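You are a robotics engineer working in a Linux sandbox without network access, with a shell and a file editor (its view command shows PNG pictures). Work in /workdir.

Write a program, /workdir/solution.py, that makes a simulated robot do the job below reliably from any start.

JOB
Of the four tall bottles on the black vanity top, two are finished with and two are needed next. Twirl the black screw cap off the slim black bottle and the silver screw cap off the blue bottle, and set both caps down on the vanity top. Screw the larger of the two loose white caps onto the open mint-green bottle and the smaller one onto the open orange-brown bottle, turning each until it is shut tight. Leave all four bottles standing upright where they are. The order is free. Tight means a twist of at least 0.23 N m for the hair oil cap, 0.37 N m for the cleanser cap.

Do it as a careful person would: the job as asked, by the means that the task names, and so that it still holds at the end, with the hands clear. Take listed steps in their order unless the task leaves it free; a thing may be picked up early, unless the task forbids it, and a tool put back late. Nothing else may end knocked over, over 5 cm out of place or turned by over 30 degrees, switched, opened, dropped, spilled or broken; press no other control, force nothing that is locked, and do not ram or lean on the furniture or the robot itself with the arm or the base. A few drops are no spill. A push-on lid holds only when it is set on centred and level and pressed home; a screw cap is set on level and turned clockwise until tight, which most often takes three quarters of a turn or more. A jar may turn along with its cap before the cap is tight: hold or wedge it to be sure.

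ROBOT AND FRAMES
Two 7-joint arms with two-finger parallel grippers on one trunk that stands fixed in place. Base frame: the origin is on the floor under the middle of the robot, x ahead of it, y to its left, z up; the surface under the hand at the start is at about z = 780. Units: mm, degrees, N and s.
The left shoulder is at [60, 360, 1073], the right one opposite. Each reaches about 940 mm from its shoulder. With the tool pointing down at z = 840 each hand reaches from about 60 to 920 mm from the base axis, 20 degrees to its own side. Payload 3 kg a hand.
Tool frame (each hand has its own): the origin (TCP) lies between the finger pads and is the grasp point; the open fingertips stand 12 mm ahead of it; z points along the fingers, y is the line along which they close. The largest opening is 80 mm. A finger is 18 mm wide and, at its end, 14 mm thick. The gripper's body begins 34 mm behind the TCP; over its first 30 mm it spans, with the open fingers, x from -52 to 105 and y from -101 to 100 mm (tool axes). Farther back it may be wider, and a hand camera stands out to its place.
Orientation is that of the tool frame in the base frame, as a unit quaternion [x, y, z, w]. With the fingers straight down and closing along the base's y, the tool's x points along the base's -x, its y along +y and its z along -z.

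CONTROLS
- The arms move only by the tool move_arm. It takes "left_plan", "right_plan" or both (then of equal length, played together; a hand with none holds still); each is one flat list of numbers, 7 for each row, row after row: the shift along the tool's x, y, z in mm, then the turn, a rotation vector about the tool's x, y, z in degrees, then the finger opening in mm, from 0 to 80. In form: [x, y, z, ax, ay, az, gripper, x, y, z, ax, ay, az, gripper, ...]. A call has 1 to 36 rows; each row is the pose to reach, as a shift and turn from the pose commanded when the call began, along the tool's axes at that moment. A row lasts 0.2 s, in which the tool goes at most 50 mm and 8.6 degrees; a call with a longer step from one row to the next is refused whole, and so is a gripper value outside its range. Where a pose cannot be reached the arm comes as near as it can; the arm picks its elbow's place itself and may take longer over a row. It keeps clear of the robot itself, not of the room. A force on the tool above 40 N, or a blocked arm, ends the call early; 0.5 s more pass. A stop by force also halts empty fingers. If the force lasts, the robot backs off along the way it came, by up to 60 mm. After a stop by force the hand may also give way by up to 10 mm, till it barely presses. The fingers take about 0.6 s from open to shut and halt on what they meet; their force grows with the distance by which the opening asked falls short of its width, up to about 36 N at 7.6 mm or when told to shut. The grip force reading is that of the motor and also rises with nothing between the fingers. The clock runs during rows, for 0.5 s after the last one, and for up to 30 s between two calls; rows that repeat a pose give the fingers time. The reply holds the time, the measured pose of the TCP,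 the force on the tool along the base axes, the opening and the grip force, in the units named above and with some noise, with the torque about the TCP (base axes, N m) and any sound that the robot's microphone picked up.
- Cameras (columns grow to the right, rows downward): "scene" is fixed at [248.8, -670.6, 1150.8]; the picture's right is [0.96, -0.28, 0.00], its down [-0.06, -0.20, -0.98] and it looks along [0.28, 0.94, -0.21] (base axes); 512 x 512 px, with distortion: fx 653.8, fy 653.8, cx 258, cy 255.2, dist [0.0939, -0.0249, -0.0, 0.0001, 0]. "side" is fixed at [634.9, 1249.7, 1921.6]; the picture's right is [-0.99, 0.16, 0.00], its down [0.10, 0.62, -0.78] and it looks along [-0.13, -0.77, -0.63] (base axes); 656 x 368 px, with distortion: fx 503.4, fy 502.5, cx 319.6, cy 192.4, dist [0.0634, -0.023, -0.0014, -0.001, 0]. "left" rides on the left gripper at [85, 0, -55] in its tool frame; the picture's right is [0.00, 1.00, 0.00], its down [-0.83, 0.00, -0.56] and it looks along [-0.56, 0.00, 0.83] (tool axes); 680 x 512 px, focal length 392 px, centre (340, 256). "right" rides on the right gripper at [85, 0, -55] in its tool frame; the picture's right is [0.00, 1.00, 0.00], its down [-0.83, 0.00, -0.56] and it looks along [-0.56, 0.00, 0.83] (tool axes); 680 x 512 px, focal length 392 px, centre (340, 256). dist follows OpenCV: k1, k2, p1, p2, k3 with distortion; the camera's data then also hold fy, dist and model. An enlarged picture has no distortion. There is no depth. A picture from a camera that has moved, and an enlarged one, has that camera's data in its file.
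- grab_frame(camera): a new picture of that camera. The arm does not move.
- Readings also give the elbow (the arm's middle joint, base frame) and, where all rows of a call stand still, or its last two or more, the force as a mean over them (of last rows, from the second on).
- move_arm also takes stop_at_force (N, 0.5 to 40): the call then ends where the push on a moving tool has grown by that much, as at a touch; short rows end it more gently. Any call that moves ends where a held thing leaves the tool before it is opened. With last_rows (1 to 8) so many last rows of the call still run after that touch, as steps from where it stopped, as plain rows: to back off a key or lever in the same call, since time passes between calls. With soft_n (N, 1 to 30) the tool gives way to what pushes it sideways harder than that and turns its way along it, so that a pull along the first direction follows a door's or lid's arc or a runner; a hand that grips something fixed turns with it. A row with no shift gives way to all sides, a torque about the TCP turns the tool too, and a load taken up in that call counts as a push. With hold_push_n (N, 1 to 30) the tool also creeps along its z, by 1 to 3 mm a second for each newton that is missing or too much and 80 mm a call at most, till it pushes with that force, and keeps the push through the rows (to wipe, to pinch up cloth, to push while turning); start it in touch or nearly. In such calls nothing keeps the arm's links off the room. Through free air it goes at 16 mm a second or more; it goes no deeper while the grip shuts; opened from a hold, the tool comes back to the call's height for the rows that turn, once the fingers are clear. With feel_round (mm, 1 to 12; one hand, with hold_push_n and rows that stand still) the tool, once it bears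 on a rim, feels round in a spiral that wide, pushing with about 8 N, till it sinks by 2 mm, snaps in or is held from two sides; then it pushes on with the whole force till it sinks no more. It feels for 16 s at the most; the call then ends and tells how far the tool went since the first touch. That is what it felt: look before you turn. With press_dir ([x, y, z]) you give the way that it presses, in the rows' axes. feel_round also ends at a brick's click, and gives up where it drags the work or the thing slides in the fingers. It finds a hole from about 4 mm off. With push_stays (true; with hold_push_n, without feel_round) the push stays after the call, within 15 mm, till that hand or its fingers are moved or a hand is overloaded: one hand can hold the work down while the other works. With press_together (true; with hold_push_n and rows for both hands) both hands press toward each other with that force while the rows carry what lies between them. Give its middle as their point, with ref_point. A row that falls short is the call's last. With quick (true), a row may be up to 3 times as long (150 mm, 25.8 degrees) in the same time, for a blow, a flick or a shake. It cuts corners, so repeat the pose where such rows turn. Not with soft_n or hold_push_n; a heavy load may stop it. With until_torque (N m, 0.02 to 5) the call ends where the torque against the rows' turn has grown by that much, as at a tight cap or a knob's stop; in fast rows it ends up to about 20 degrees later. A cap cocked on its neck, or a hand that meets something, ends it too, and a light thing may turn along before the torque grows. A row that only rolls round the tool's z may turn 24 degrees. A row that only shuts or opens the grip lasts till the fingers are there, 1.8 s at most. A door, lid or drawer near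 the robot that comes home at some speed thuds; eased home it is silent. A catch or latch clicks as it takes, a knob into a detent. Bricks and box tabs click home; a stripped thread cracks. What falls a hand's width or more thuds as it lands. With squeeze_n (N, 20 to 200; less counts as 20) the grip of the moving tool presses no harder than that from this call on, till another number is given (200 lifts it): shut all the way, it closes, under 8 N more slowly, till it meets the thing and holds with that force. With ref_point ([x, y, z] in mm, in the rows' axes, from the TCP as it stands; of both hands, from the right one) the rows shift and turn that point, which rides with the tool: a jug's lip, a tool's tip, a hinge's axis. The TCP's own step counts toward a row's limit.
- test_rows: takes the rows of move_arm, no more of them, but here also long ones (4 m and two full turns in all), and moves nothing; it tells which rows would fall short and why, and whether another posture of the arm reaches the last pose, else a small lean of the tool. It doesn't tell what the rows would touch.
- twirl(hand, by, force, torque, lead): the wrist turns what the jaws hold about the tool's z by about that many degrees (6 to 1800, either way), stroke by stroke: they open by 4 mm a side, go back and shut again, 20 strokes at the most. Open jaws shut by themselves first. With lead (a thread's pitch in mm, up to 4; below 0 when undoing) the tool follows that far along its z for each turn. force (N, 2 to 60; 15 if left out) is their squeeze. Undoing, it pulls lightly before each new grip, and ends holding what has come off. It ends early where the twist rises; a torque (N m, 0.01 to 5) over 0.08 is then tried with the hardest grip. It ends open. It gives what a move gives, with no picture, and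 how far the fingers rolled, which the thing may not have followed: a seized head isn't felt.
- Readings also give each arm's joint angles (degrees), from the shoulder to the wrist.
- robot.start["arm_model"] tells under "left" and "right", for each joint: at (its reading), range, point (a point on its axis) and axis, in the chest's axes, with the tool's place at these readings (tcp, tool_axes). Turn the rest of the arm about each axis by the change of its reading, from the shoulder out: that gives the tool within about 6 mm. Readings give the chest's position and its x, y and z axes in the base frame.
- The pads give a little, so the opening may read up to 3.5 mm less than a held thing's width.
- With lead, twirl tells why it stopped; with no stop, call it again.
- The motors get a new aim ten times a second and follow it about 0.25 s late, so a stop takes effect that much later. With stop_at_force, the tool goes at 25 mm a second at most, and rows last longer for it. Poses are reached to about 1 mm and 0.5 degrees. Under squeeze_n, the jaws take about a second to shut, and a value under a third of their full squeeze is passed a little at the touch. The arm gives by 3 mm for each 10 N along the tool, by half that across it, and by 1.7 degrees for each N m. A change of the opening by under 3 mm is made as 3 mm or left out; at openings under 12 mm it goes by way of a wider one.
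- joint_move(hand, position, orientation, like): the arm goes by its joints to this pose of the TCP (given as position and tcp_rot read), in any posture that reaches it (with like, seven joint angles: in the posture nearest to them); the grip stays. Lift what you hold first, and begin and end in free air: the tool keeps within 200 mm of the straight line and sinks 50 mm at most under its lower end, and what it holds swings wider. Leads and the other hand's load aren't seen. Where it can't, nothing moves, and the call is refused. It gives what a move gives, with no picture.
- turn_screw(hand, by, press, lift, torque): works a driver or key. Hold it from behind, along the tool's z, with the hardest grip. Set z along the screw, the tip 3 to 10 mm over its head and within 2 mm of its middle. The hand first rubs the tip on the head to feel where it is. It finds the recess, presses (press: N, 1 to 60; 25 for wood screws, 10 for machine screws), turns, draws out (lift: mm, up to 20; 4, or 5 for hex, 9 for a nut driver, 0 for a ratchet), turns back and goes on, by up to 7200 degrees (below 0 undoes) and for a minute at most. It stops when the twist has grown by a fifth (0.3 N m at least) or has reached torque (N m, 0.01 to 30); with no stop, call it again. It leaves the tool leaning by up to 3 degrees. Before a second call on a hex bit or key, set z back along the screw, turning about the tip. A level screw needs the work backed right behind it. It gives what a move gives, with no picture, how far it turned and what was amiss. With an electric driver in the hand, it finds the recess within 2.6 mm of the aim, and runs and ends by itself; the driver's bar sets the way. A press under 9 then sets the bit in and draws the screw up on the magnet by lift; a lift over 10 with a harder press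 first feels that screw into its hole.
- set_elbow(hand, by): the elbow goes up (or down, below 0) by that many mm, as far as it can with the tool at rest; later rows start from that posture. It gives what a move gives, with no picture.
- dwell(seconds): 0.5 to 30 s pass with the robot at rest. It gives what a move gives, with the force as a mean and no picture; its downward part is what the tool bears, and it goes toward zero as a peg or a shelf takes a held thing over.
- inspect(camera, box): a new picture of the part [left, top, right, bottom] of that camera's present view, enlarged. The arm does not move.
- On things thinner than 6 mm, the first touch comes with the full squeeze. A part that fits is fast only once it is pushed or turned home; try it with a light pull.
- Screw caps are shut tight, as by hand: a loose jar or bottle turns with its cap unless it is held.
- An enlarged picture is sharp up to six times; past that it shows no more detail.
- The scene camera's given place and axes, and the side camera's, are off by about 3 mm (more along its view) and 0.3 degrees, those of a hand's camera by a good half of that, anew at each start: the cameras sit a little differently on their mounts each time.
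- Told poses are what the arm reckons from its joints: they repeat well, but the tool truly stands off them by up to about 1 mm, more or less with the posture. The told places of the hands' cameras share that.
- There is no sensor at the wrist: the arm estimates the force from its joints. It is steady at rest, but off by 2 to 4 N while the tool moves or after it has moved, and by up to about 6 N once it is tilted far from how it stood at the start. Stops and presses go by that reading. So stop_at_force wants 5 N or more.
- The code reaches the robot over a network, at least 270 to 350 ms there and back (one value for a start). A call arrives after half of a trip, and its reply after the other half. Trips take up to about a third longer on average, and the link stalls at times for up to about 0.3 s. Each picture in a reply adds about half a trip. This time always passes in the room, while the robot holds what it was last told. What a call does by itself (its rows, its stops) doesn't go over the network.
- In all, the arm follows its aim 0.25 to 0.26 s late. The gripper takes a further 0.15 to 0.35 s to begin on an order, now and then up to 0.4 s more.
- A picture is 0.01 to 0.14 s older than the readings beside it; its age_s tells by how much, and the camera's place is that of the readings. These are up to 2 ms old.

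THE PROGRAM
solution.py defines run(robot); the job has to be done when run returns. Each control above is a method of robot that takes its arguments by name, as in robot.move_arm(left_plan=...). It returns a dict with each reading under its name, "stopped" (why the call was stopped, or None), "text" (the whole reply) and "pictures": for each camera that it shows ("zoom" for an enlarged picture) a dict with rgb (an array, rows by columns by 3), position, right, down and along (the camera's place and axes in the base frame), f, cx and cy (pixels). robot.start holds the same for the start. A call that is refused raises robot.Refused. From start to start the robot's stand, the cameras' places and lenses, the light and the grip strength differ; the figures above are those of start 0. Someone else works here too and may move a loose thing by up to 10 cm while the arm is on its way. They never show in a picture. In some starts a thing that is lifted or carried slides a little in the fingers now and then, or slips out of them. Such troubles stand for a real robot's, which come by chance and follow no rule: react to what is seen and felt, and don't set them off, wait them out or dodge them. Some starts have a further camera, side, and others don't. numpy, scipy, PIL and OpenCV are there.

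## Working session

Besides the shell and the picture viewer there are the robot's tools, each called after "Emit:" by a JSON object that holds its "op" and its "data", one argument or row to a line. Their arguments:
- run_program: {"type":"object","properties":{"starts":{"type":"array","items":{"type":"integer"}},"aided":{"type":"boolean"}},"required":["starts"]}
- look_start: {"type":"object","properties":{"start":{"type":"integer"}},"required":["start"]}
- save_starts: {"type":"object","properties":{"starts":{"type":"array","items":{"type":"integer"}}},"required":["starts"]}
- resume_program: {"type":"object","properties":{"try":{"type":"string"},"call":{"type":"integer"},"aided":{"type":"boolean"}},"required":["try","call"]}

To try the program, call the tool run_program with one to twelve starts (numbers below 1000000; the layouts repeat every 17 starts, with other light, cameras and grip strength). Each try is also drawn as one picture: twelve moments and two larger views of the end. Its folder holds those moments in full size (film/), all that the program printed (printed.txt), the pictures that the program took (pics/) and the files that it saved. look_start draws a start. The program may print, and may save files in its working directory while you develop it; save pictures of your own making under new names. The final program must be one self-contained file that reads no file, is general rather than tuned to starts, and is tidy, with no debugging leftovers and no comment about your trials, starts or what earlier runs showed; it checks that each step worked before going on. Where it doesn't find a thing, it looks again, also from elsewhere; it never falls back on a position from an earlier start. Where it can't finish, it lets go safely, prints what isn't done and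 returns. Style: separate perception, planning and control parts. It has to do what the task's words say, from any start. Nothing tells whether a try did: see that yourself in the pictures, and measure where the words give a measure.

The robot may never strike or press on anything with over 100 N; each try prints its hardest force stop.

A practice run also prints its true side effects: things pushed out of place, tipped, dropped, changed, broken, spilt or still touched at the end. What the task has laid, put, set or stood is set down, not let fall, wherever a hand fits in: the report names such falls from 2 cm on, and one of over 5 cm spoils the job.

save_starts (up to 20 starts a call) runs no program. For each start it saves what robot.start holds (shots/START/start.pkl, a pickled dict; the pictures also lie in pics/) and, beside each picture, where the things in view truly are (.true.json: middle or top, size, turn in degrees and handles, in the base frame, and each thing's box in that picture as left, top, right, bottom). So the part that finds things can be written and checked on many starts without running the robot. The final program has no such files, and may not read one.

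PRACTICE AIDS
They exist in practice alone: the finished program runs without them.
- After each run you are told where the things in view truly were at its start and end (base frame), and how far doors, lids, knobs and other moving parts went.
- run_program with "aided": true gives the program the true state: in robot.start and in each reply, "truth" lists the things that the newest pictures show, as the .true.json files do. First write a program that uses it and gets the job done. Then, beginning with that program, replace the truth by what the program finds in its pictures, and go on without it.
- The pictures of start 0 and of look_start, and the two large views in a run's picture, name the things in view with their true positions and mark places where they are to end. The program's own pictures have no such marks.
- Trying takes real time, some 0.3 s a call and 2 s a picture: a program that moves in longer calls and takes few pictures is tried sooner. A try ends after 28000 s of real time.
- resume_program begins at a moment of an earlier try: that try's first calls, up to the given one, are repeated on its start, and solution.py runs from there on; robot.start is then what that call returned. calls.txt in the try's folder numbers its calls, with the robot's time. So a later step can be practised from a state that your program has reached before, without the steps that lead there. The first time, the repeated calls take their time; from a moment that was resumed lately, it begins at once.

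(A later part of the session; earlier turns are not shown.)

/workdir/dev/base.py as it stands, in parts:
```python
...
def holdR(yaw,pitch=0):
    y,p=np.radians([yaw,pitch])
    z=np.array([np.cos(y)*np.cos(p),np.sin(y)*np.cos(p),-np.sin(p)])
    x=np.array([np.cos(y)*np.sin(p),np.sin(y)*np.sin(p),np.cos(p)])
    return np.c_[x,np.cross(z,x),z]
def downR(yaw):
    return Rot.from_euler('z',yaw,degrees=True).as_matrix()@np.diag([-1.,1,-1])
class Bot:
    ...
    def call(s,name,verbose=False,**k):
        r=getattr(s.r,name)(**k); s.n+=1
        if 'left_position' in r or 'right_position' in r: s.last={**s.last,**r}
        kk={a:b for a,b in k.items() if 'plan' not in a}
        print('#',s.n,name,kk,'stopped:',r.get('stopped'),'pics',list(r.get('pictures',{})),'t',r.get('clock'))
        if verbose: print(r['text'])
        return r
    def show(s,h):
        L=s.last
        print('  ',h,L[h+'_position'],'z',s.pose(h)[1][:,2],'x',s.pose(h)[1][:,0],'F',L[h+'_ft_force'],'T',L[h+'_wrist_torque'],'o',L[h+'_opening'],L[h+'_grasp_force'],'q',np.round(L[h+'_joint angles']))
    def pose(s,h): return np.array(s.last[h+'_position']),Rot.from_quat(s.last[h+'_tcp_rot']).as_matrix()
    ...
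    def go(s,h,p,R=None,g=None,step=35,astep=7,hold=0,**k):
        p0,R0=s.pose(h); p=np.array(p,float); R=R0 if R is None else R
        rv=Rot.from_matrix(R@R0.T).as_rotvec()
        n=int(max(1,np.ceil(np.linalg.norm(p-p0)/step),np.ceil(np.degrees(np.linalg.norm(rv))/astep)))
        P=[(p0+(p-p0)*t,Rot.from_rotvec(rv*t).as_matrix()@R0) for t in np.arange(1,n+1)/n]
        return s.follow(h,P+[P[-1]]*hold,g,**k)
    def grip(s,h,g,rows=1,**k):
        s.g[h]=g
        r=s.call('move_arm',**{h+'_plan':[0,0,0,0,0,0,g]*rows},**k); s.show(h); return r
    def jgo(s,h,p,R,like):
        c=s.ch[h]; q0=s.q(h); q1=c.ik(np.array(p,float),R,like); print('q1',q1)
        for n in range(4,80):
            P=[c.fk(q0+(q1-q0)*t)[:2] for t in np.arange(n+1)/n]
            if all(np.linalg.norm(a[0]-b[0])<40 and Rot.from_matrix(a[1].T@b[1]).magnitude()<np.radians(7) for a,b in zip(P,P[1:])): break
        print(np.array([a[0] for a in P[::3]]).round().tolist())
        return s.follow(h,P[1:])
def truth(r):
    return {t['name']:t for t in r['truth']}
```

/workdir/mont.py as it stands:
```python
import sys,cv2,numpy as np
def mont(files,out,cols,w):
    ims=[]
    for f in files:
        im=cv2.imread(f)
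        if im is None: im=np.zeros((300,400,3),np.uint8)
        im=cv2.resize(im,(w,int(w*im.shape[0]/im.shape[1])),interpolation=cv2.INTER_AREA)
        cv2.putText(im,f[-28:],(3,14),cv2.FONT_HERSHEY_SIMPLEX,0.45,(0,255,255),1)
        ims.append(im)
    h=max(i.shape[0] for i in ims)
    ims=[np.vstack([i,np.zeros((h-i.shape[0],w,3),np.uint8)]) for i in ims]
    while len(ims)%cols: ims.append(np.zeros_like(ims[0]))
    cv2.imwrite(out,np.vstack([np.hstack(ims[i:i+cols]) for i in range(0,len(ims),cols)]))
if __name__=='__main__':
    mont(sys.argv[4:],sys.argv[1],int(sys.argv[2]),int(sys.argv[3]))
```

View /workdir/runs/002_start0/film.png

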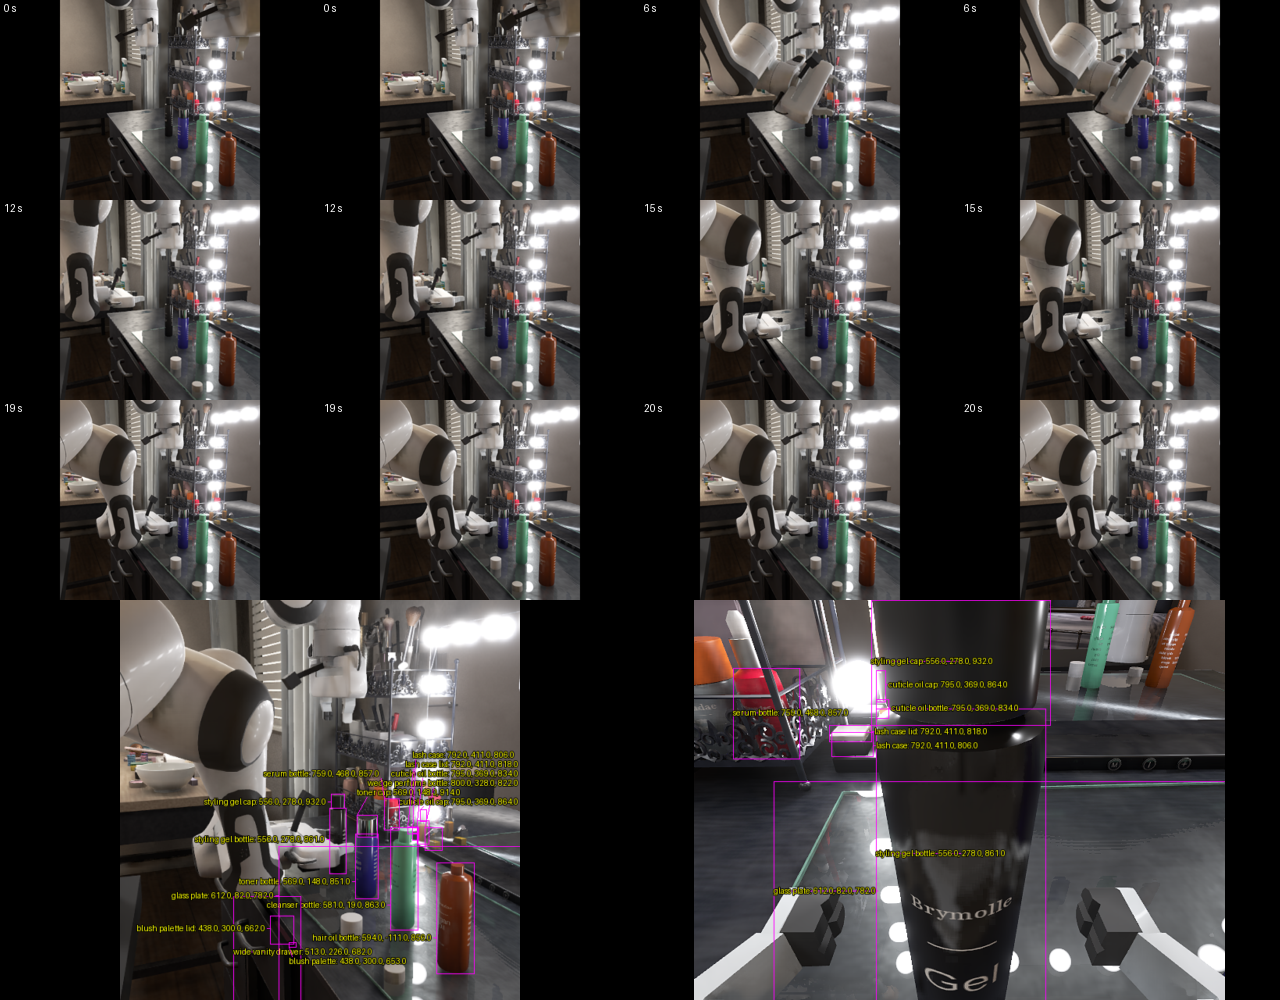

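```bash
cd /workdir; P=runs/002_start0/pics; python3 mont.py v/a.png 3 640 $P/005_right.png $P/008_right.png $P/010_right.png $P/014_left.png $P/015_right.png $P/017_side.png
```

```text
(no output)
```

View /workdir/v/a.png

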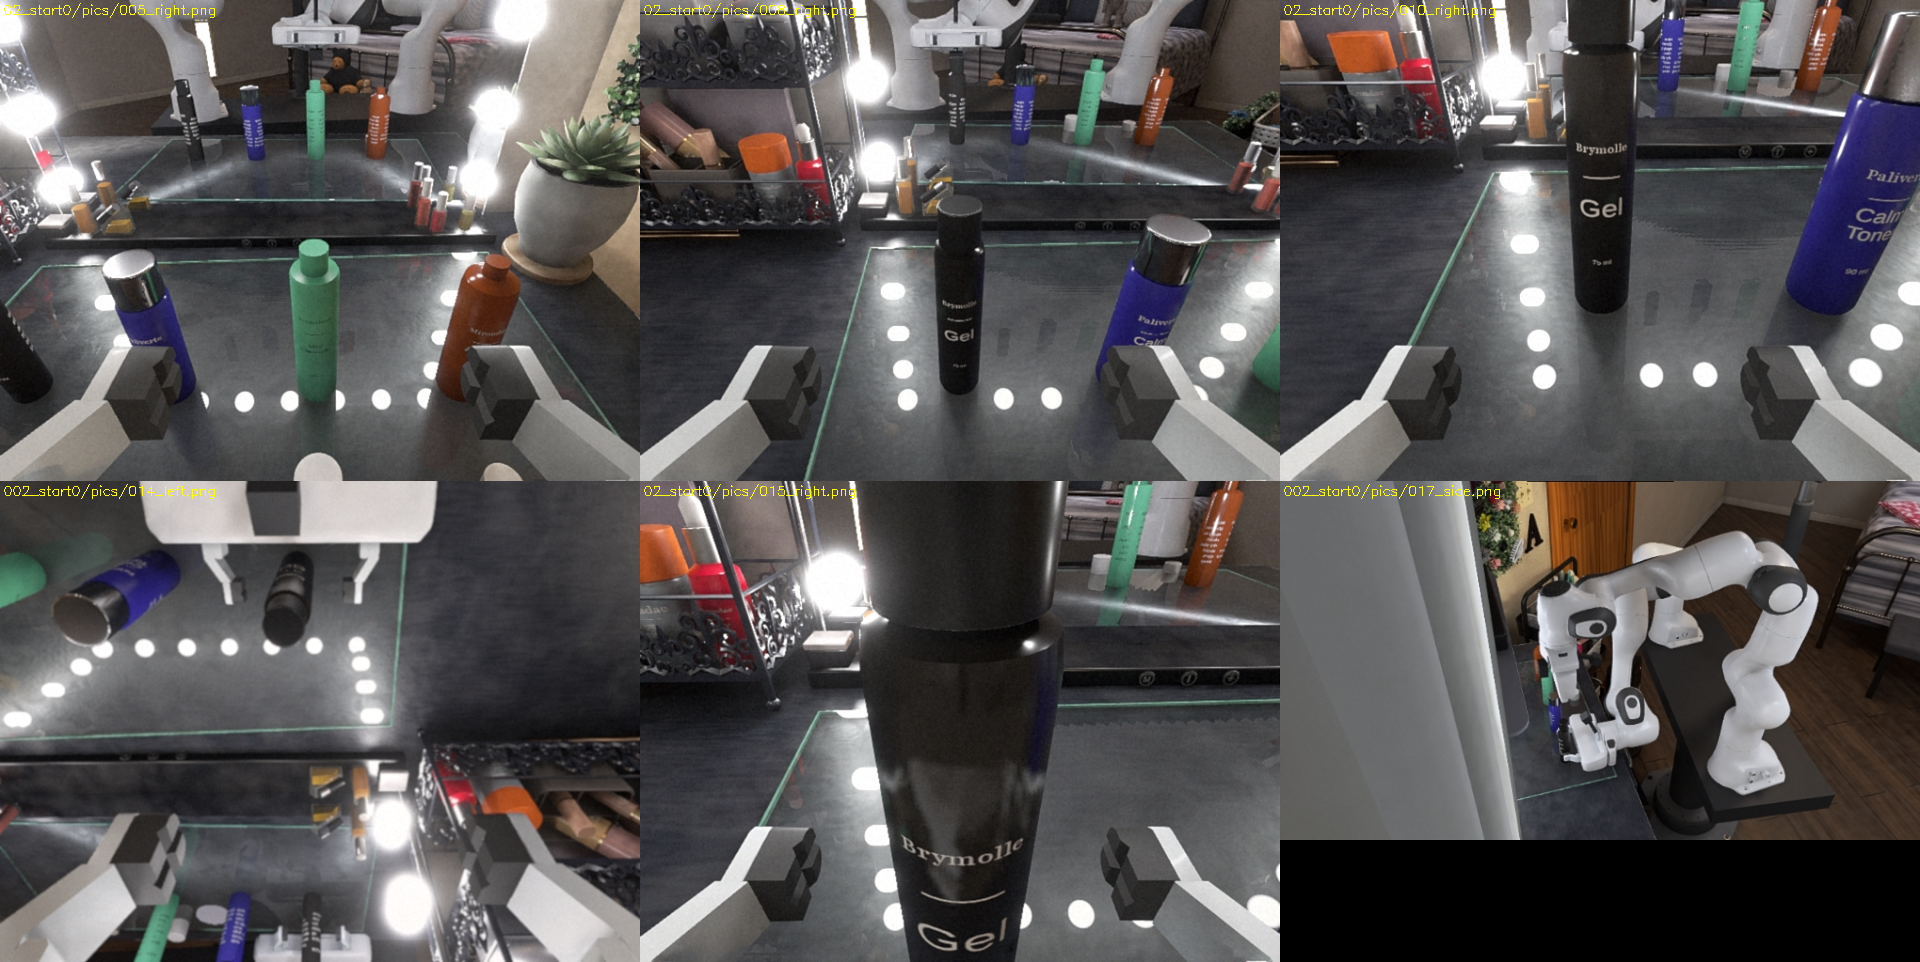

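```bash
cd /workdir/dev; cat > e2.py <<'E'
def run(robot):
    b=Bot(robot); T=truth(robot.start)
    n=np.array([np.cos(np.radians(5)),np.sin(np.radians(5)),0]); Z=np.array([0,0,1.])
    r=b.go('left',[560,300,1100],downR(5))
    b.jgo('right',[400,0,1050],holdR(5),[60,35,-10,120,-120,70,-15])
    for name,zc,hc in [('styling gel',935,25),('toner',920,30)]:
        c=np.array(T[name+' bottle']['centre'])*[1,1,0]
        b.go('right',c-130*n+960*Z,holdR(5),g=80)
        b.go('right',c-110*n+845*Z,holdR(5),step=20)
        b.go('right',c+845*Z,holdR(5),step=15)
        b.grip('right',0,squeeze_n=20)
        b.grip('right',0,squeeze_n=200)
        b.call('grab_frame',camera='right')
        b.go('left',c+1000*Z,downR(5),g=55)
        b.call('grab_frame',camera='left')
        b.go('left',c+zc*Z,downR(5),step=10,stop_at_force=10)
        for k in ['left','right','scene']: b.call('grab_frame',camera=k)
        r=b.call('twirl',True,hand='left',by=-1080,force=30,lead=-2.5,torque=1.0)
        print([t for t in r.get('truth',[]) if name in t['name']])
        for k in ['left','right']: r=b.call('grab_frame',camera=k)
        print([t for t in r.get('truth',[]) if name in t['name']])
        b.g['left']=0
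        p,R=b.pose('left')
        b.go('left',p+30*Z,step=5,verbose=True)
        for k in ['left','right']: r=b.call('grab_frame',camera=k)
        print([t for t in r.get('truth',[]) if name in t['name']])
        b.go('left',c+1050*Z,downR(5))
        b.grip('right',80)
        b.go('right',c-110*n+845*Z,holdR(5),step=15)
        b.go('right',c-130*n+960*Z,holdR(5))
        if name=='styling gel':
            b.go('right',[400,50,960],holdR(5))
        else:
            b.go('right',[380,-100,960],holdR(5))
        s=c-90*n
        b.go('left',s+1020*Z,downR(5))
        b.go('left',s+(785+hc+5)*Z,downR(5),step=25)
        b.go('left',s+(785)*Z,downR(5),step=3,stop_at_force=6,verbose=True)
        b.grip('left',60)
        r=b.call('grab_frame',camera='left')
        print([t for t in r.get('truth',[]) if name in t['name']])
        b.go('left',s+1050*Z,downR(5))
        b.go('left',c+1100*Z,downR(5))
E
cat base.py e2.py > ../solution.py
```

```text
(no output)
```

Emit:
{"op": "run_program", "data": {
  "starts": [0],
  "aided": true
}}

```text
start 0: the program ran to its end; ended at 169 s after 63 calls; force stops 0; side effects: none; picture: runs/003_start0/film.png
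truly, at the start (base frame, mm): styling gel bottle middle [556.0, 278.0, 861.0], turned -85.0 degrees; toner bottle middle [569.0, 148.0, 851.0], turned -85.0 degrees; cleanser bottle middle [581.0, 19.0, 863.0], turned -85.0 degrees; hair oil bottle middle [594.0, -111.0, 856.0], turned -85.0 degrees; styling gel cap middle [556.0, 278.0, 932.0], turned -85.0 degrees; toner cap middle [569.0, 148.0, 914.0], turned -85.0 degrees; hair oil cap middle [504.0, -120.0, 793.0], turned -85.0 degrees; cleanser cap middle [492.0, 9.0, 799.0], turned -85.0 degrees; potted succulent middle [805.0, -276.0, 880.0], turned -85.0 degrees; glass plate middle [612.0, 82.0, 782.0], turned -83.0 degrees; cherry lip oil cap middle [834.0, -129.0, 848.0], turned -85.0 degrees; coral lip oil cap middle [849.0, -110.0, 861.0], turned -85.0 degrees; lemon lip oil cap middle [839.0, -169.0, 847.0], turned -85.0 degrees; buffing brush middle [754.0, 501.0, 1224.0], turned -85.0 degrees; powder brush middle [782.0, 472.0, 1232.0], turned -84.0 degrees; cherry lip oil bottle middle [834.0, -129.0, 825.0], turned -85.0 degrees
truly, at the end (base frame, mm): styling gel bottle middle [557.0, 279.0, 861.0], turned -85.0 degrees; toner bottle middle [569.0, 149.0, 851.0], turned -85.0 degrees; cleanser bottle middle [581.0, 19.0, 863.0], turned -85.0 degrees; hair oil bottle middle [594.0, -111.0, 856.0], turned -85.0 degrees; hair oil cap middle [504.0, -120.0, 793.0], turned -85.0 degrees; cleanser cap middle [492.0, 9.0, 799.0], turned -85.0 degrees; toner cap middle [480.0, 140.0, 800.0], turned -85.0 degrees; glass plate middle [612.0, 82.0, 782.0], turned -83.0 degrees; styling gel cap middle [468.0, 270.0, 797.0], turned -85.0 degrees; end vanity drawer middle [574.0, -138.0, 682.0],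 slid to 0.0 (shut 0.0, open 281.0); dahlia hair clip middle [462.0, -423.0, 796.0], turned -128.0 degrees; mirror colour key middle [798.0, 139.0, 789.0], slid to -0.0 (shut 0.0, open 2.0); mirror power key middle [801.0, 103.0, 789.0], slid to -0.0 (shut 0.0, open 2.0); cuticle oil cap middle [795.0, 369.0, 864.0], turned -85.0 degrees; mirror dimmer key middle [805.0, 67.0, 789.0], slid to -0.0 (shut 0.0, open 2.0); wedge perfume bottle middle [800.0, 328.0, 822.0], turned -85.0 degrees
truly, parts that move: trinket box lid turns from 0 (shut) to 95 (open) degrees: -0 at the start, -0 to -0 on the way, -0 at the end; wide vanity drawer slides from 0 (shut) to 281 (open) mm: 24 at the start, 24 to 24 on the way, 24 at the end; blush palette lid turns from 0 (shut) to 130 (open) degrees: -0 at the start, -0 to -0 on the way, -0 at the end; lash case lid turns from 0 (shut) to 100 (open) degrees: -0 at the start, -0 to -0 on the way, -0 at the end; end vanity drawer slides from 0 (shut) to 281 (open) mm: 0 at the start, 0 to 0 on the way, 0 at the end; top vanity drawer slides from 0 (shut) to 281 (open) mm: 0 at the start, 0 to 0 on the way, 0 at the end; mirror colour key slides from 0 (shut) to 2 (open) mm: -0 at the start, -0 to -0 on the way, -0 at the end; mirror power key slides from 0 (shut) to 2 (open) mm: -0 at the start, -0 to -0 on the way, -0 at the end
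cs [] t 161.2
   left [478.4, 139.9, 819.3] z [-0. -0. -1.] x [-1.   -0.09  0.  ] F [-0.9, -0.1, 0.9] T [-0.01, -0.1, -0.06] o 35.1 36.1 q [ 21.  16.   6. 142.  -4.  22.  35.]
# 59 move_arm {'stop_at_force': 6} stopped: stopped in row 7 (left hand): the force on the tool changed by as much as was asked; the commanded pose now lies on the row's line, as far along as the tool got pics [] t 163.5
clock: 163.5
left_position: [479.7, 140.1, 806.4]
left_tcp_rot: [-0.043, 0.999, 0.003, 0.0]
left_ft_force: [-1.5, 0.2, 0.2]
left_wrist_torque: [-0.05, -0.13, 0.05]
left_opening: 35.1
left_grasp_force: 36.2
left_joint angles: [22.1, 18.5, 4.8, 141.6, -5.2, 20.2, 36.5]
left_elbow: [222.9, 286.1, 1346.9]
right_position: [378.6, -99.8, 960.1]
right_tcp_rot: [0.706, 0.031, 0.706, -0.031]
right_ft_force: [-0.6, 1.5, 2.8]
right_wrist_torque: [-0.35, 0.05, 0.15]
right_opening: 79.8
right_grasp_force: 0.0
right_joint angles: [37.4, -3.3, 25.7, 167.1, -120.7, 80.5, -12.6]
right_elbow: [83.0, -297.0, 1393.0]
left joints allow a turn about the tool's z of: [280.0, -130.0]
chest position: [-0.1, -0.1, 1073.0]
chest axes: [[1.0, 0.0, 0.0001], [0.0, 1.0, 0.0], [-0.0001, 0.0, 1.0]]
stopped in row 7 (left hand): the force on the tool changed by as much as was asked; the commanded pose now lies on the row's line, as far along as the tool got
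   left [479.7, 140.1, 806.4] z [-0.    0.01 -1.  ] x [-1.   -0.09 -0.  ] F [-1.5, 0.2, 0.2] T [-0.05, -0.13, 0.05] o 35.1 36.2 q [ 22.  18.   5. 142.  -5.  20.  36.]
# 60 move_arm {} stopped: None pics [] t 164.9
   left [479.7, 140.1, 806.4] z [-0.    0.01 -1.  ] x [-1.   -0.09 -0.  ] F [-1.3, 0.1, -0.4] T [-0.04, -0.12, 0.06] o 60.0 0.0 q [ 22.  18.   5. 142.  -5.  20.  36.]
# 61 grab_frame {'camera': 'left'} stopped: None pics ['left'] t None
[{'name': 'toner bottle', 'centre': [569.0, 149.0, 851.0], 'size': [37.0, 37.0, 132.0], 'yaw': -85.0, 'tilt': 0, 'foot_top_z': [785.0, 917.0]}, {'name': 'toner cap', 'centre': [480.0, 140.0, 800.0], 'size': [35.0, 35.0, 30.0], 'yaw': -85.0, 'tilt': 0, 'foot_top_z': [785.0, 815.0]}]
# 62 move_arm {} stopped: None pics [] t 167.6
   left [479.1, 141.6, 1049.7] z [ 0.   -0.01 -1.  ] x [-1.   -0.09  0.  ] F [-0.4, 0.2, -2.3] T [0.06, -0.18, -0.21] o 60.0 0.1 q [ 20. -12.   7. 135.   2.  56.  31.]
# 63 move_arm {} stopped: None pics [] t 169.2
   left [569.2, 147.7, 1099.9] z [-0.    0.01 -1.  ] x [-1.   -0.09  0.  ] F [-1.3, -1.3, -0.1] T [0.05, -0.23, -0.21] o 60.0 0.1 q [ 18.  -0.   5. 115.  -0.  66.  28.]
```

```bash
cd /workdir; grep -v -E "^(chest|right_elbow|left_elbow|right_joint|left_joint|clock|right_tcp|left_tcp)" runs/003_start0/printed.txt | cut -c1-420 | sed -n 8,150p; ls runs/003_start0/pics | grep png
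```

```text
   right [400.1, -0.3, 1049.9] z [ 1.    0.09 -0.  ] x [-0.  0.  1.] F [0.9, 1.6, -0.8] T [-0.31, -0.49, 0.38] o 80.1 0.1 q [  34.   -8.   30.  152. -114.   70.  -29.]
# 4 move_arm {} stopped: None pics [] t 11.3
   right [426.5, 266.4, 960.3] z [ 1.    0.08 -0.  ] x [-0.  0.  1.] F [1.7, 1.0, -0.6] T [-0.31, -0.45, 0.36] o 80.1 0.1 q [  49.   43.   30.  101. -120.   89.  -44.]
# 5 move_arm {} stopped: None pics [] t 13.4
   right [446.1, 268.6, 845.3] z [ 1.    0.09 -0.  ] x [-0.  0.  1.] F [0.2, 1.8, -0.3] T [-0.33, -0.34, 0.27] o 80.1 0.1 q [  52.   58.   25.   92. -126.   90.  -38.]
# 6 move_arm {} stopped: None pics [] t 15.8
   right [555.9, 278.6, 844.6] z [ 1.    0.09 -0.  ] x [-0.  0.  1.] F [-1.8, 0.1, 0.3] T [-0.34, -0.36, 0.41] o 80.1 0.0 q [  47.   65.   22.   76. -131.   79.  -43.]
# 7 move_arm {'squeeze_n': 20} stopped: None pics [] t 19.2
   right [555.8, 278.3, 844.4] z [1.   0.09 0.  ] x [ 0. -0.  1.] F [-1.7, 0.2, 0.5] T [-0.31, -0.3, 0.41] o 29.4 20.7 q [  47.   65.   22.   76. -131.   79.  -43.]
# 8 move_arm {'squeeze_n': 200} stopped: None pics [] t 20.7
   right [555.8, 278.3, 844.4] z [1.   0.09 0.  ] x [ 0. -0.  1.] F [-1.8, 0.2, 0.5] T [-0.31, -0.31, 0.41] o 28.8 34.0 q [  47.   65.   22.   76. -131.   79.  -43.]
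# 9 grab_frame {'camera': 'right'} stopped: None pics ['right'] t None
# 10 move_arm {} stopped: None pics [] t 22.6
   left [555.5, 277.7, 999.6] z [-0. -0. -1.] x [-1.   -0.09  0.  ] F [-0.1, 0.3, 1.8] T [-0.11, -0.04, -0.05] o 54.9 0.1 q [  2.  -2.   7. 133.   0.  50.  14.]
# 11 grab_frame {'camera': 'left'} stopped: None pics ['left'] t None
# 12 move_arm {'stop_at_force': 10} stopped: None pics [] t 26.5
   left [555.6, 278.9, 934.8] z [ 0.  0. -1.] x [-1.   -0.09 -0.  ] F [0.4, -0.4, 1.1] T [0.04, -0.03, -0.01] o 54.9 0.1 q [  3.   4.   7. 136.  -1.  40.  15.]
# 13 grab_frame {'camera': 'left'} stopped: None pics ['left'] t None
# 14 grab_frame {'camera': 'right'} stopped: None pics ['right'] t None
# 15 grab_frame {'camera': 'scene'} stopped: None pics ['scene'] t None
# 16 twirl {'hand': 'left', 'by': -1080, 'force': 30, 'lead': -2.5, 'torque': 1.0} stopped: it has come off its thread and is still held pics [] t 61.3
left_position: [555.6, 278.8, 944.3]
left_ft_force: [-1.9, -0.3, -0.9]
left_wrist_torque: [-0.02, -0.17, -0.14]
left_opening: 26.1
left_grasp_force: 29.4
right_position: [555.8, 278.5, 844.9]
right_ft_force: [-0.1, 1.1, 2.4]
right_wrist_torque: [-0.14, -0.28, 0.39]
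right_opening: 28.8
right_grasp_force: 34.4
fingers rolled: -440.0
strokes: 3
stopped: it has come off its thread and is still held
[{'name': 'styling gel bottle', 'centre': [556.0, 279.0, 862.0], 'size': [31.0, 31.0, 152.0], 'yaw': -85.0, 'tilt': 0, 'foot_top_z': [785.0, 938.0]}, {'name': 'styling gel cap', 'centre': [556.0, 279.0, 942.0], 'size': [26.0, 26.0, 25.0], 'yaw': -5.0, 'tilt': 0, 'foot_top_z': [930.0, 955.0]}]
# 17 grab_frame {'camera': 'left'} stopped: None pics ['left'] t None
# 18 grab_frame {'camera': 'right'} stopped: None pics ['right'] t None
[{'name': 'styling gel bottle', 'centre': [556.0, 279.0, 862.0], 'size': [31.0, 31.0, 152.0], 'yaw': -85.0, 'tilt': 0, 'foot_top_z': [785.0, 938.0]}, {'name': 'styling gel cap', 'centre': [556.0, 279.0, 942.0], 'size': [26.0, 26.0, 25.0], 'yaw': -5.0, 'tilt': 0, 'foot_top_z': [929.0, 955.0]}]
# 19 move_arm {} stopped: None pics [] t 64.3
left_position: [554.9, 279.1, 974.6]
left_ft_force: [-0.7, 1.6, 0.4]
left_wrist_torque: [-0.17, -0.03, -0.14]
left_opening: 26.1
left_grasp_force: 36.8
right_position: [555.8, 278.5, 844.9]
right_ft_force: [-0.1, 1.0, 2.3]
right_wrist_torque: [-0.15, -0.29, 0.4]
right_opening: 28.8
right_grasp_force: 34.4
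left joints allow a turn about the tool's z of: [300.0, -20.0]
   left [554.9, 279.1, 974.6] z [-0. -0. -1.] x [-0.09 -1.    0.  ] F [-0.7, 1.6, 0.4] T [-0.17, -0.03, -0.14] o 26.1 36.8 q [  7.  -0.   3. 134.   0.  46.  94.]
# 20 grab_frame {'camera': 'left'} stopped: None pics ['left'] t None
# 21 grab_frame {'camera': 'right'} stopped: None pics ['right'] t None
[{'name': 'styling gel bottle', 'centre': [556.0, 279.0, 862.0], 'size': [31.0, 31.0, 152.0], 'yaw': -85.0, 'tilt': 0, 'foot_top_z': [785.0, 938.0]}, {'name': 'styling gel cap', 'centre': [556.0, 279.0, 972.0], 'size': [26.0, 26.0, 25.0], 'yaw': -5.0, 'tilt': 0, 'foot_top_z': [960.0, 985.0]}]
# 22 move_arm {} stopped: None pics [] t 68.5
   left [556.3, 277.4, 1049.8] z [ 0. -0. -1.] x [-1.   -0.09 -0.  ] F [-0.2, -1.6, -0.6] T [0.15, -0.11, -0.17] o 26.1 35.9 q [  8.  -6.   1. 129.   0.  57.  14.]
# 23 move_arm {} stopped: None pics [] t 70.3
   right [555.8, 278.5, 844.9] z [ 1.    0.09 -0.  ] x [-0.  0.  1.] F [0.2, 0.8, 2.3] T [-0.16, -0.3, 0.41] o 80.1 0.0 q [  48.   65.   22.   76. -131.   79.  -43.]
# 24 move_arm {} stopped: None pics [] t 72.7
   right [447.0, 268.1, 845.3] z [1.   0.09 0.  ] x [0. 0. 1.] F [0.5, 3.5, -0.5] T [-0.32, -0.34, 0.15] o 80.1 0.0 q [  52.   58.   25.   92. -126.   90.  -38.]
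# 25 move_arm {} stopped: None pics [] t 74.4
   right [426.0, 265.9, 959.5] z [ 1.    0.09 -0.  ] x [ 0. -0.  1.] F [1.3, 1.6, -0.5] T [-0.4, -0.47, 0.27] o 80.1 0.1 q [  49.   43.   29.  101. -120.   89.  -43.]
# 26 move_arm {} stopped: None pics [] t 76.6
   right [399.2, 50.4, 960.8] z [ 1.    0.09 -0.  ] x [-0.  0.  1.] F [3.2, 2.2, 0.0] T [-0.39, -0.46, 0.27] o 80.1 0.0 q [  39.   16.   30.  143. -117.   86.  -24.]
# 27 move_arm {} stopped: None pics [] t 78.1
   left [466.5, 271.2, 1019.9] z [-0. -0. -1.] x [-1.   -0.08  0.  ] F [-0.1, -1.7, -1.8] T [0.24, -0.01, -0.05] o 26.1 36.0 q [ 10. -19.   2. 147.   1.  52.  16.]
# 28 move_arm {} stopped: None pics [] t 80.8
   left [466.1, 270.4, 815.2] z [ 0.  0. -1.] x [-1.   -0.09 -0.  ] F [-1.4, 0.9, -0.5] T [0.0, -0.15, 0.06] o 26.1 36.1 q [ 10.  11.   3. 153.  -2.  16.  19.]
# 29 move_arm {'stop_at_force': 6} stopped: stopped in row 8 (left hand): the force on the tool changed by as much as was asked; the commanded pose now lies on the row's line, as far along as the tool got pics [] t 83.1
left_position: [467.1, 270.2, 799.8]
left_ft_force: [-1.7, -2.2, 1.9]
left_wrist_torque: [0.23, -0.14, -0.06]
left_opening: 26.1
left_grasp_force: 35.6
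right_position: [399.1, 50.9, 960.7]
right_ft_force: [3.4, 1.6, 0.5]
right_wrist_torque: [-0.38, -0.53, 0.37]
right_opening: 80.1
right_grasp_force: 0.1
left joints allow a turn about the tool's z of: [270.0, -150.0]
stopped in row 8 (left hand): the force on the tool changed by as much as was asked; the commanded pose now lies on the row's line, as far along as the tool got
   left [467.1, 270.2, 799.8] z [ 0.  0. -1.] x [-1.   -0.09 -0.  ] F [-1.7, -2.2, 1.9] T [0.23, -0.14, -0.06] o 26.1 35.6 q [ 10.  14.   2. 152.  -2.  14.  19.]
# 30 move_arm {} stopped: None pics [] t 84.7
   left [467.1, 270.2, 799.8] z [ 0.  0. -1.] x [-1.   -0.09 -0.  ] F [-1.6, -2.4, 1.7] T [0.23, -0.12, -0.07] o 60.0 0.0 q [ 10.  14.   2. 152.  -2.  14.  19.]
# 31 grab_frame {'camera': 'left'} stopped: None pics ['left'] t None
[{'name': 'styling gel bottle', 'centre': [557.0, 279.0, 861.0], 'size': [31.0, 31.0, 152.0], 'yaw': -85.0, 'tilt': 0, 'foot_top_z': [785.0, 937.0]}, {'name': 'styling gel cap', 'centre': [468.0, 270.0, 797.0], 'size': [26.0, 26.0, 25.0], 'yaw': -85.0, 'tilt': 0, 'foot_top_z': [785.0, 810.0]}]
# 32 move_arm {} stopped: None pics [] t 87.8
   left [465.3, 269.6, 1050.5] z [ 0. -0. -1.] x [-1.   -0.09  0.  ] F [-3.0, -2.2, -0.4] T [0.15, -0.29, -0.12] o 60.0 0.0 q [  9. -22.   3. 145.   2.  57.  16.]
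# 33 move_arm {} stopped: None pics [] t 89.2
   left [555.6, 277.1, 1100.0] z [-0. -0. -1.] x [-1.   -0.09  0.  ] F [-4.3, -0.9, 2.6] T [0.04, -0.44, -0.12] o 60.0 0.2 q [  8.  -9.   2. 124.   0.  65.  14.]
# 34 move_arm {} stopped: None pics [] t 90.6
   right [439.3, 136.9, 960.6] z [ 1.    0.08 -0.  ] x [-0.  0.  1.] F [-0.4, -0.2, 1.6] T [-0.32, -0.21, 0.36] o 80.1 0.0 q [  41.   27.   28.  126. -120.   86.  -32.]
# 35 move_arm {} stopped: None pics [] t 92.6
   right [459.7, 138.5, 844.8] z [ 1.    0.08 -0.  ] x [-0.  0.  1.] F [1.3, -0.1, -0.1] T [-0.28, -0.27, 0.53] o 80.1 0.0 q [  44.   45.   24.  118. -128.   92.  -26.]
# 36 move_arm {} stopped: None pics [] t 95.0
   right [569.3, 149.1, 844.4] z [ 1.    0.09 -0.  ] x [-0.  0.  1.] F [-0.6, 0.7, -1.0] T [-0.55, -0.39, 0.35] o 80.1 0.1 q [  40.   50.   18.  104. -134.   80.  -29.]
# 37 move_arm {'squeeze_n': 20} stopped: None pics [] t 98.1
   right [569.3, 148.9, 844.7] z [ 1.    0.09 -0.  ] x [-0.  0.  1.] F [-0.5, 0.6, -1.0] T [-0.54, -0.39, 0.35] o 35.1 21.6 q [  40.   50.   18.  104. -135.   80.  -29.]
# 38 move_arm {'squeeze_n': 200} stopped: None pics [] t 99.7
   right [569.3, 148.9, 844.7] z [1.   0.09 0.  ] x [ 0. -0.  1.] F [-0.6, 0.5, -0.9] T [-0.53, -0.39, 0.36] o 34.5 35.2 q [  40.   50.   18.  104. -135.   80.  -29.]
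# 39 grab_frame {'camera': 'right'} stopped: None pics ['right'] t None
# 40 move_arm {} stopped: None pics [] t 102.0
   left [568.3, 148.7, 999.4] z [ 0.    0.01 -1.  ] x [-1.   -0.08 -0.  ] F [-0.9, -0.9, 0.0] T [0.08, -0.1, -0.06] o 54.9 0.0 q [ 14.   5.   9. 123.  -2.  52.  28.]
# 41 grab_frame {'camera': 'left'} stopped: None pics ['left'] t None
# 42 move_arm {'stop_at_force': 10} stopped: None pics [] t 106.5
   left [568.8, 147.5, 919.8] z [-0. -0. -1.] x [-1.   -0.08  0.  ] F [-1.7, -1.9, 0.2] T [0.07, -0.26, -0.02] o 54.9 0.1 q [ 14.  13.   9. 126.  -2.  41.  29.]
# 43 grab_frame {'camera': 'left'} stopped: None pics ['left'] t None
# 44 grab_frame {'camera': 'right'} stopped: None pics ['right'] t None
# 45 grab_frame {'camera': 'scene'} stopped: None pics ['scene'] t None
# 46 twirl {'hand': 'left', 'by': -1080, 'force': 30, 'lead': -2.5, 'torque': 1.0} stopped: it has come off its thread and is still held pics [] t 142.2
left_position: [568.5, 148.8, 928.9]
left_ft_force: [-0.9, -0.3, -0.6]
left_wrist_torque: [0.09, -0.15, -0.19]
left_opening: 35.1
left_grasp_force: 29.0
right_position: [569.1, 149.0, 844.7]
right_ft_force: [1.7, 1.4, -1.0]
right_wrist_torque: [-0.29, -0.47, 0.29]
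right_opening: 34.5
right_grasp_force: 34.3
fingers rolled: -430.0
strokes: 3
stopped: it has come off its thread and is still held
[{'name': 'toner bottle', 'centre': [569.0, 149.0, 851.0], 'size': [37.0, 37.0, 132.0], 'yaw': -85.0, 'tilt': 0, 'foot_top_z': [785.0, 917.0]}, {'name': 'toner cap', 'centre': [569.0, 150.0, 923.0], 'size': [35.0, 35.0, 30.0], 'yaw': -15.0, 'tilt': 1, 'foot_top_z': [908.0, 938.0]}]
# 47 grab_frame {'camera': 'left'} stopped: None pics ['left'] t None
# 48 grab_frame {'camera': 'right'} stopped: None pics ['right'] t None
[{'name': 'toner bottle', 'centre': [569.0, 149.0, 851.0], 'size': [37.0, 37.0, 132.0], 'yaw': -85.0, 'tilt': 0, 'foot_top_z': [785.0, 917.0]}, {'name': 'toner cap', 'centre': [569.0, 149.0, 923.0], 'size': [35.0, 35.0, 30.0], 'yaw': -15.0, 'tilt': 1, 'foot_top_z': [908.0, 938.0]}]
# 49 move_arm {} stopped: None pics [] t 145.2
left_position: [567.8, 149.2, 958.9]
left_ft_force: [-1.5, -1.5, -0.9]
left_wrist_torque: [0.14, -0.16, -0.11]
left_opening: 35.1
left_grasp_force: 35.8
right_position: [569.1, 149.0, 844.7]
right_ft_force: [1.7, 1.4, -1.0]
right_wrist_torque: [-0.29, -0.47, 0.3]
right_opening: 34.5
right_grasp_force: 34.3
left joints allow a turn about the tool's z of: [310.0, -20.0]
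   left [567.8, 149.2, 958.9] z [ 0.01  0.   -1.  ] x [-0.26 -0.97 -0.  ] F [-1.5, -1.5, -0.9] T [0.14, -0.16, -0.11] o 35.1 35.8 q [ 22.   8.   1. 126.  -0.  45.  98.]
# 50 grab_frame {'camera': 'left'} stopped: None pics ['left'] t None
# 51 grab_frame {'camera': 'right'} stopped: None pics ['right'] t None
[{'name': 'toner bottle', 'centre': [569.0, 149.0, 851.0], 'size': [37.0, 37.0, 132.0], 'yaw': -85.0, 'tilt': 0, 'foot_top_z': [785.0, 917.0]}, {'name': 'toner cap', 'centre': [569.0, 150.0, 953.0], 'size': [35.0, 35.0, 30.0], 'yaw': -15.0, 'tilt': 1, 'foot_top_z': [938.0, 968.0]}]
000_left.png
000_right.png
000_scene.png
000_side.png
012_right.png
014_left.png
017_left.png
018_right.png
019_scene.png
022_left.png
023_right.png
025_left.png
026_right.png
039_left.png
049_right.png
052_left.png
054_left.png
055_right.png
056_scene.png
059_left.png
060_right.png
062_left.png
063_right.png
075_left.png
```

```bash
cd /workdir; P=runs/003_start0/pics; python3 mont.py v/a.png 4 480 $P/014_left.png $P/017_left.png $P/018_right.png $P/019_scene.png $P/023_right.png $P/025_left.png $P/026_right.png $P/039_left.png $P/052_left.png $P/055_right.png $P/062_left.png $P/063_right.png
```

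```text
(no output)
```

View /workdir/v/a.png

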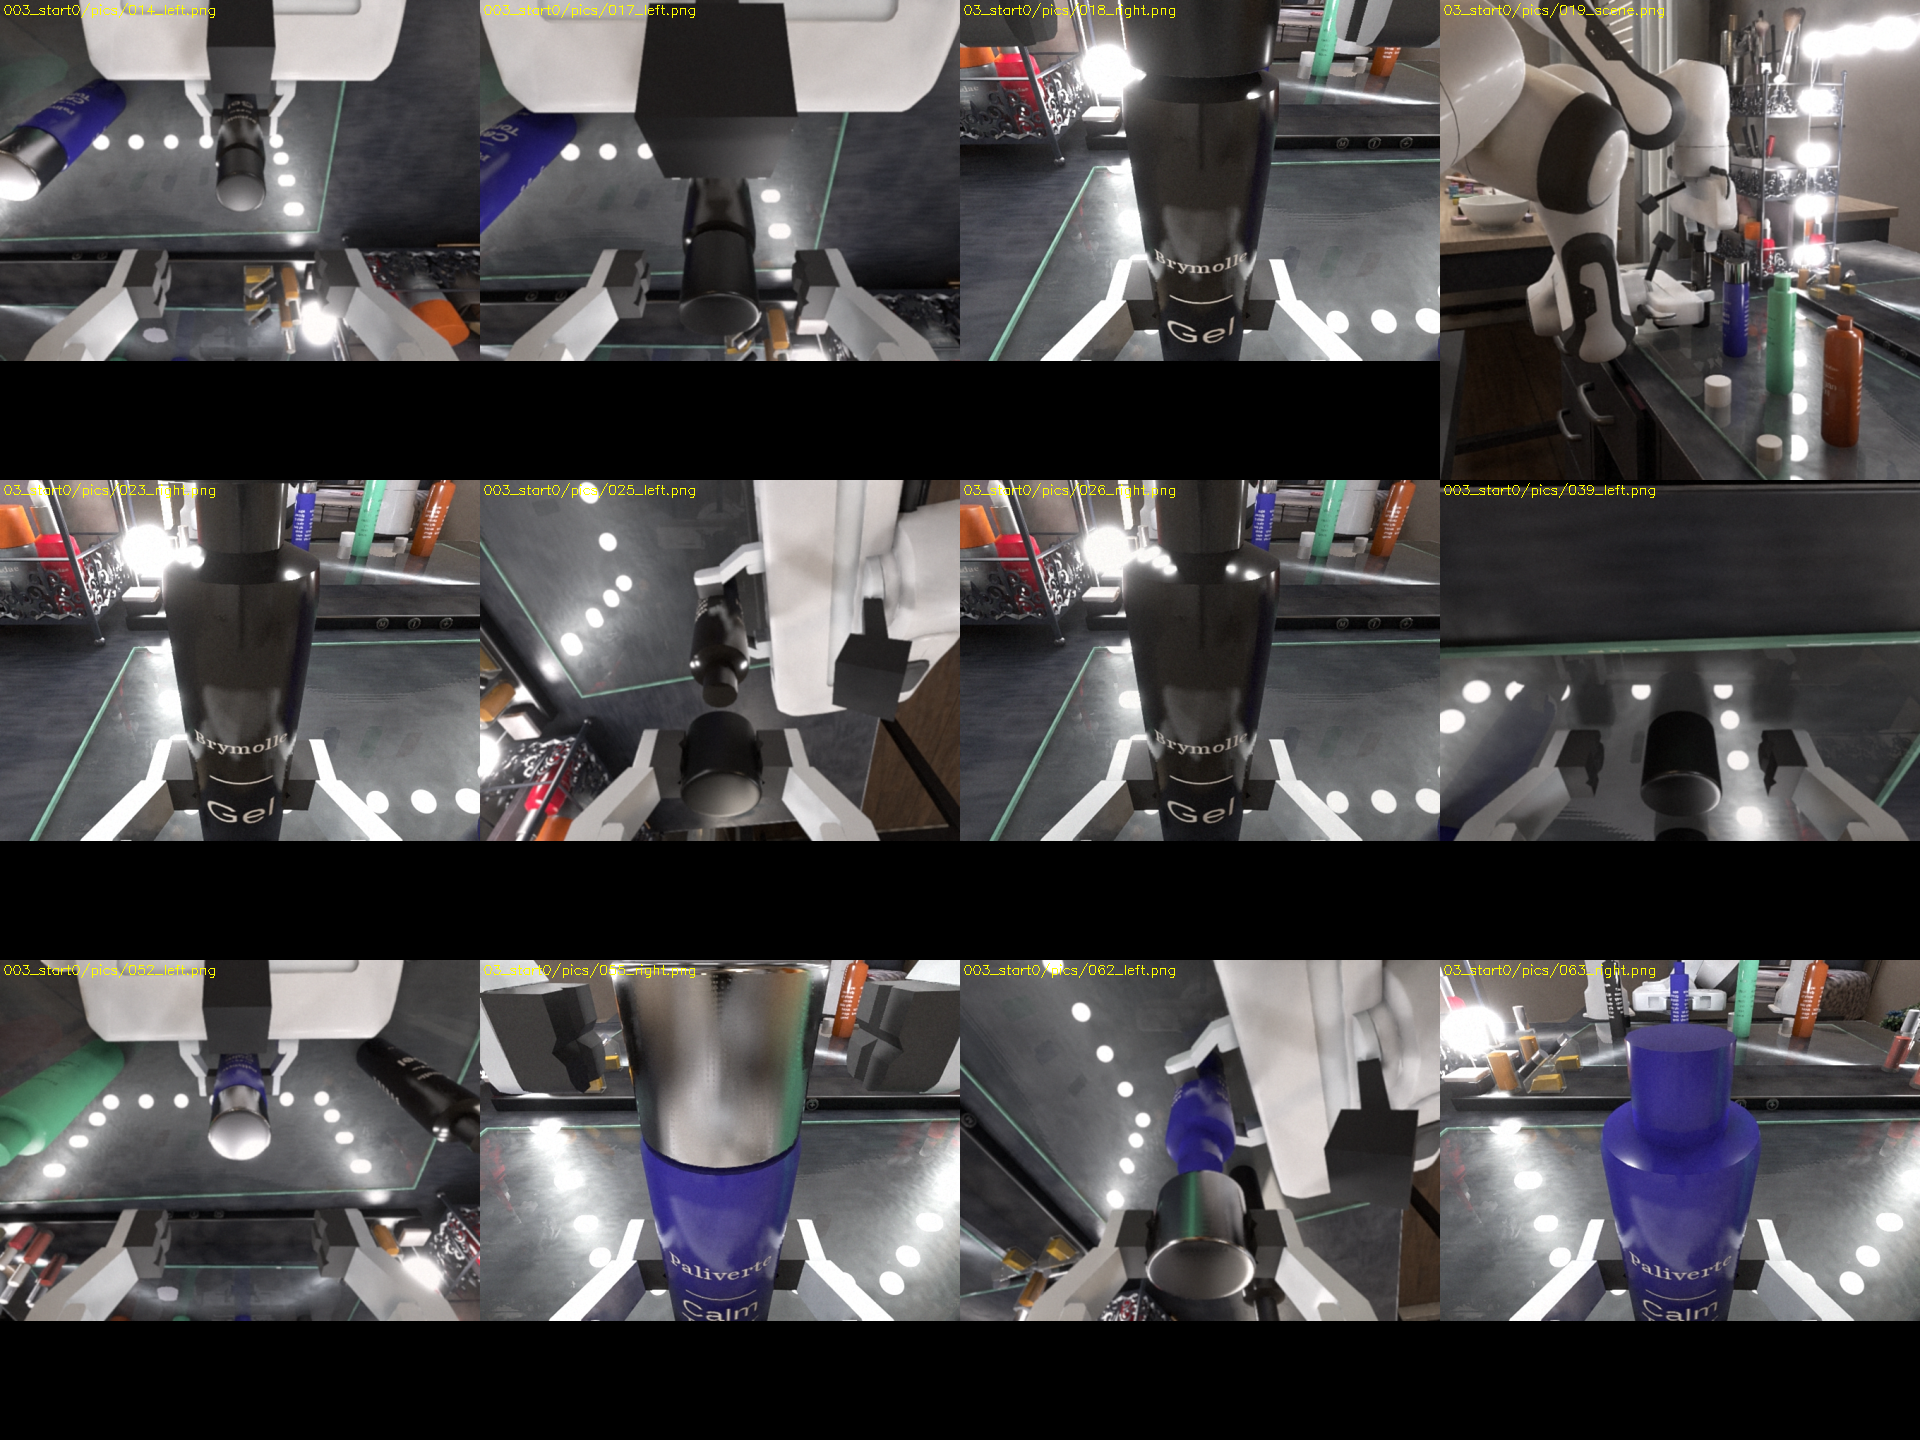

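```bash
cd /workdir/dev; cat > e3.py <<'E'
def brief(r):
    print('   >>',' | '.join(l for l in r['text'].split('\n') if not l.startswith(('left_','right_','chest','clock'))))
def tr(r,name):
    for t in r.get('truth',[]):
        if name in t['name']: print('      T',t['name'],t['centre'],'yaw',t['yaw'],'tilt',t['tilt'],t['foot_top_z'])
def run(robot):
    b=Bot(robot); T=truth(robot.start)
    n=np.array([np.cos(np.radians(5)),np.sin(np.radians(5)),0]); Z=np.array([0,0,1.])
    r=b.go('right',[560,-250,1100],downR(5))
    b.jgo('left',[400,0,1050],holdR(5),[60,35,-10,120,-120,70,-15])
    for name,zg,top,tq in [('cleanser',804,941,0.5),('hair oil',799,927,0.32)]:
        c=np.array(T[name+' bottle']['centre'])*[1,1,0]
        s=np.array(T[name+' cap']['centre'])*[1,1,0]
        b.go('left',[380,200,1000],holdR(5),g=80)
        b.go('right',s+1020*Z,downR(5),g=60)
        b.go('right',s+880*Z,downR(5),g=60)
        b.call('grab_frame',camera='right')
        b.go('right',s+zg*Z,downR(5),step=15,stop_at_force=10)
        b.call('grab_frame',camera='right')
        b.grip('right',0)
        b.go('right',s+1010*Z,downR(5))
        b.go('right',c+1010*Z,downR(5))
        tr(b.call('grab_frame',camera='right'),name)
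        b.go('left',c-180*n+900*Z,holdR(5),g=80)
        b.go('left',c-110*n+845*Z,holdR(5),step=20)
        b.go('left',c+845*Z,holdR(5),step=15)
        b.grip('left',0,squeeze_n=20)
        b.grip('left',0,squeeze_n=200)
        b.go('right',c+(top+zg-785+4)*Z,downR(5),step=15)
        for k in ['left','right']: r=b.call('grab_frame',camera=k)
        tr(r,name)
        r=b.go('right',c+(top+zg-785-22)*Z,downR(5),step=2,stop_at_force=6); brief(r)
        for k in ['left','right']: r=b.call('grab_frame',camera=k)
        tr(r,name)
        r=b.call('twirl',hand='right',by=900,force=20,lead=2.5,torque=tq); brief(r); b.show('right'); b.show('left')
        for k in ['left','right']: r=b.call('grab_frame',camera=k)
        tr(r,name)
        b.g['right']=60; b.grip('right',60)
        p,R=b.pose('right')
        b.go('right',p+60*Z,step=15)
        b.go('right',c+1050*Z,downR(5))
        b.grip('left',80)
        b.go('left',c-110*n+845*Z,holdR(5),step=15)
        tr(b.call('grab_frame',camera='left'),name)
        b.go('left',c-180*n+900*Z,holdR(5))
E
cat base.py e3.py > ../solution.py
```

```text
(no output)
```

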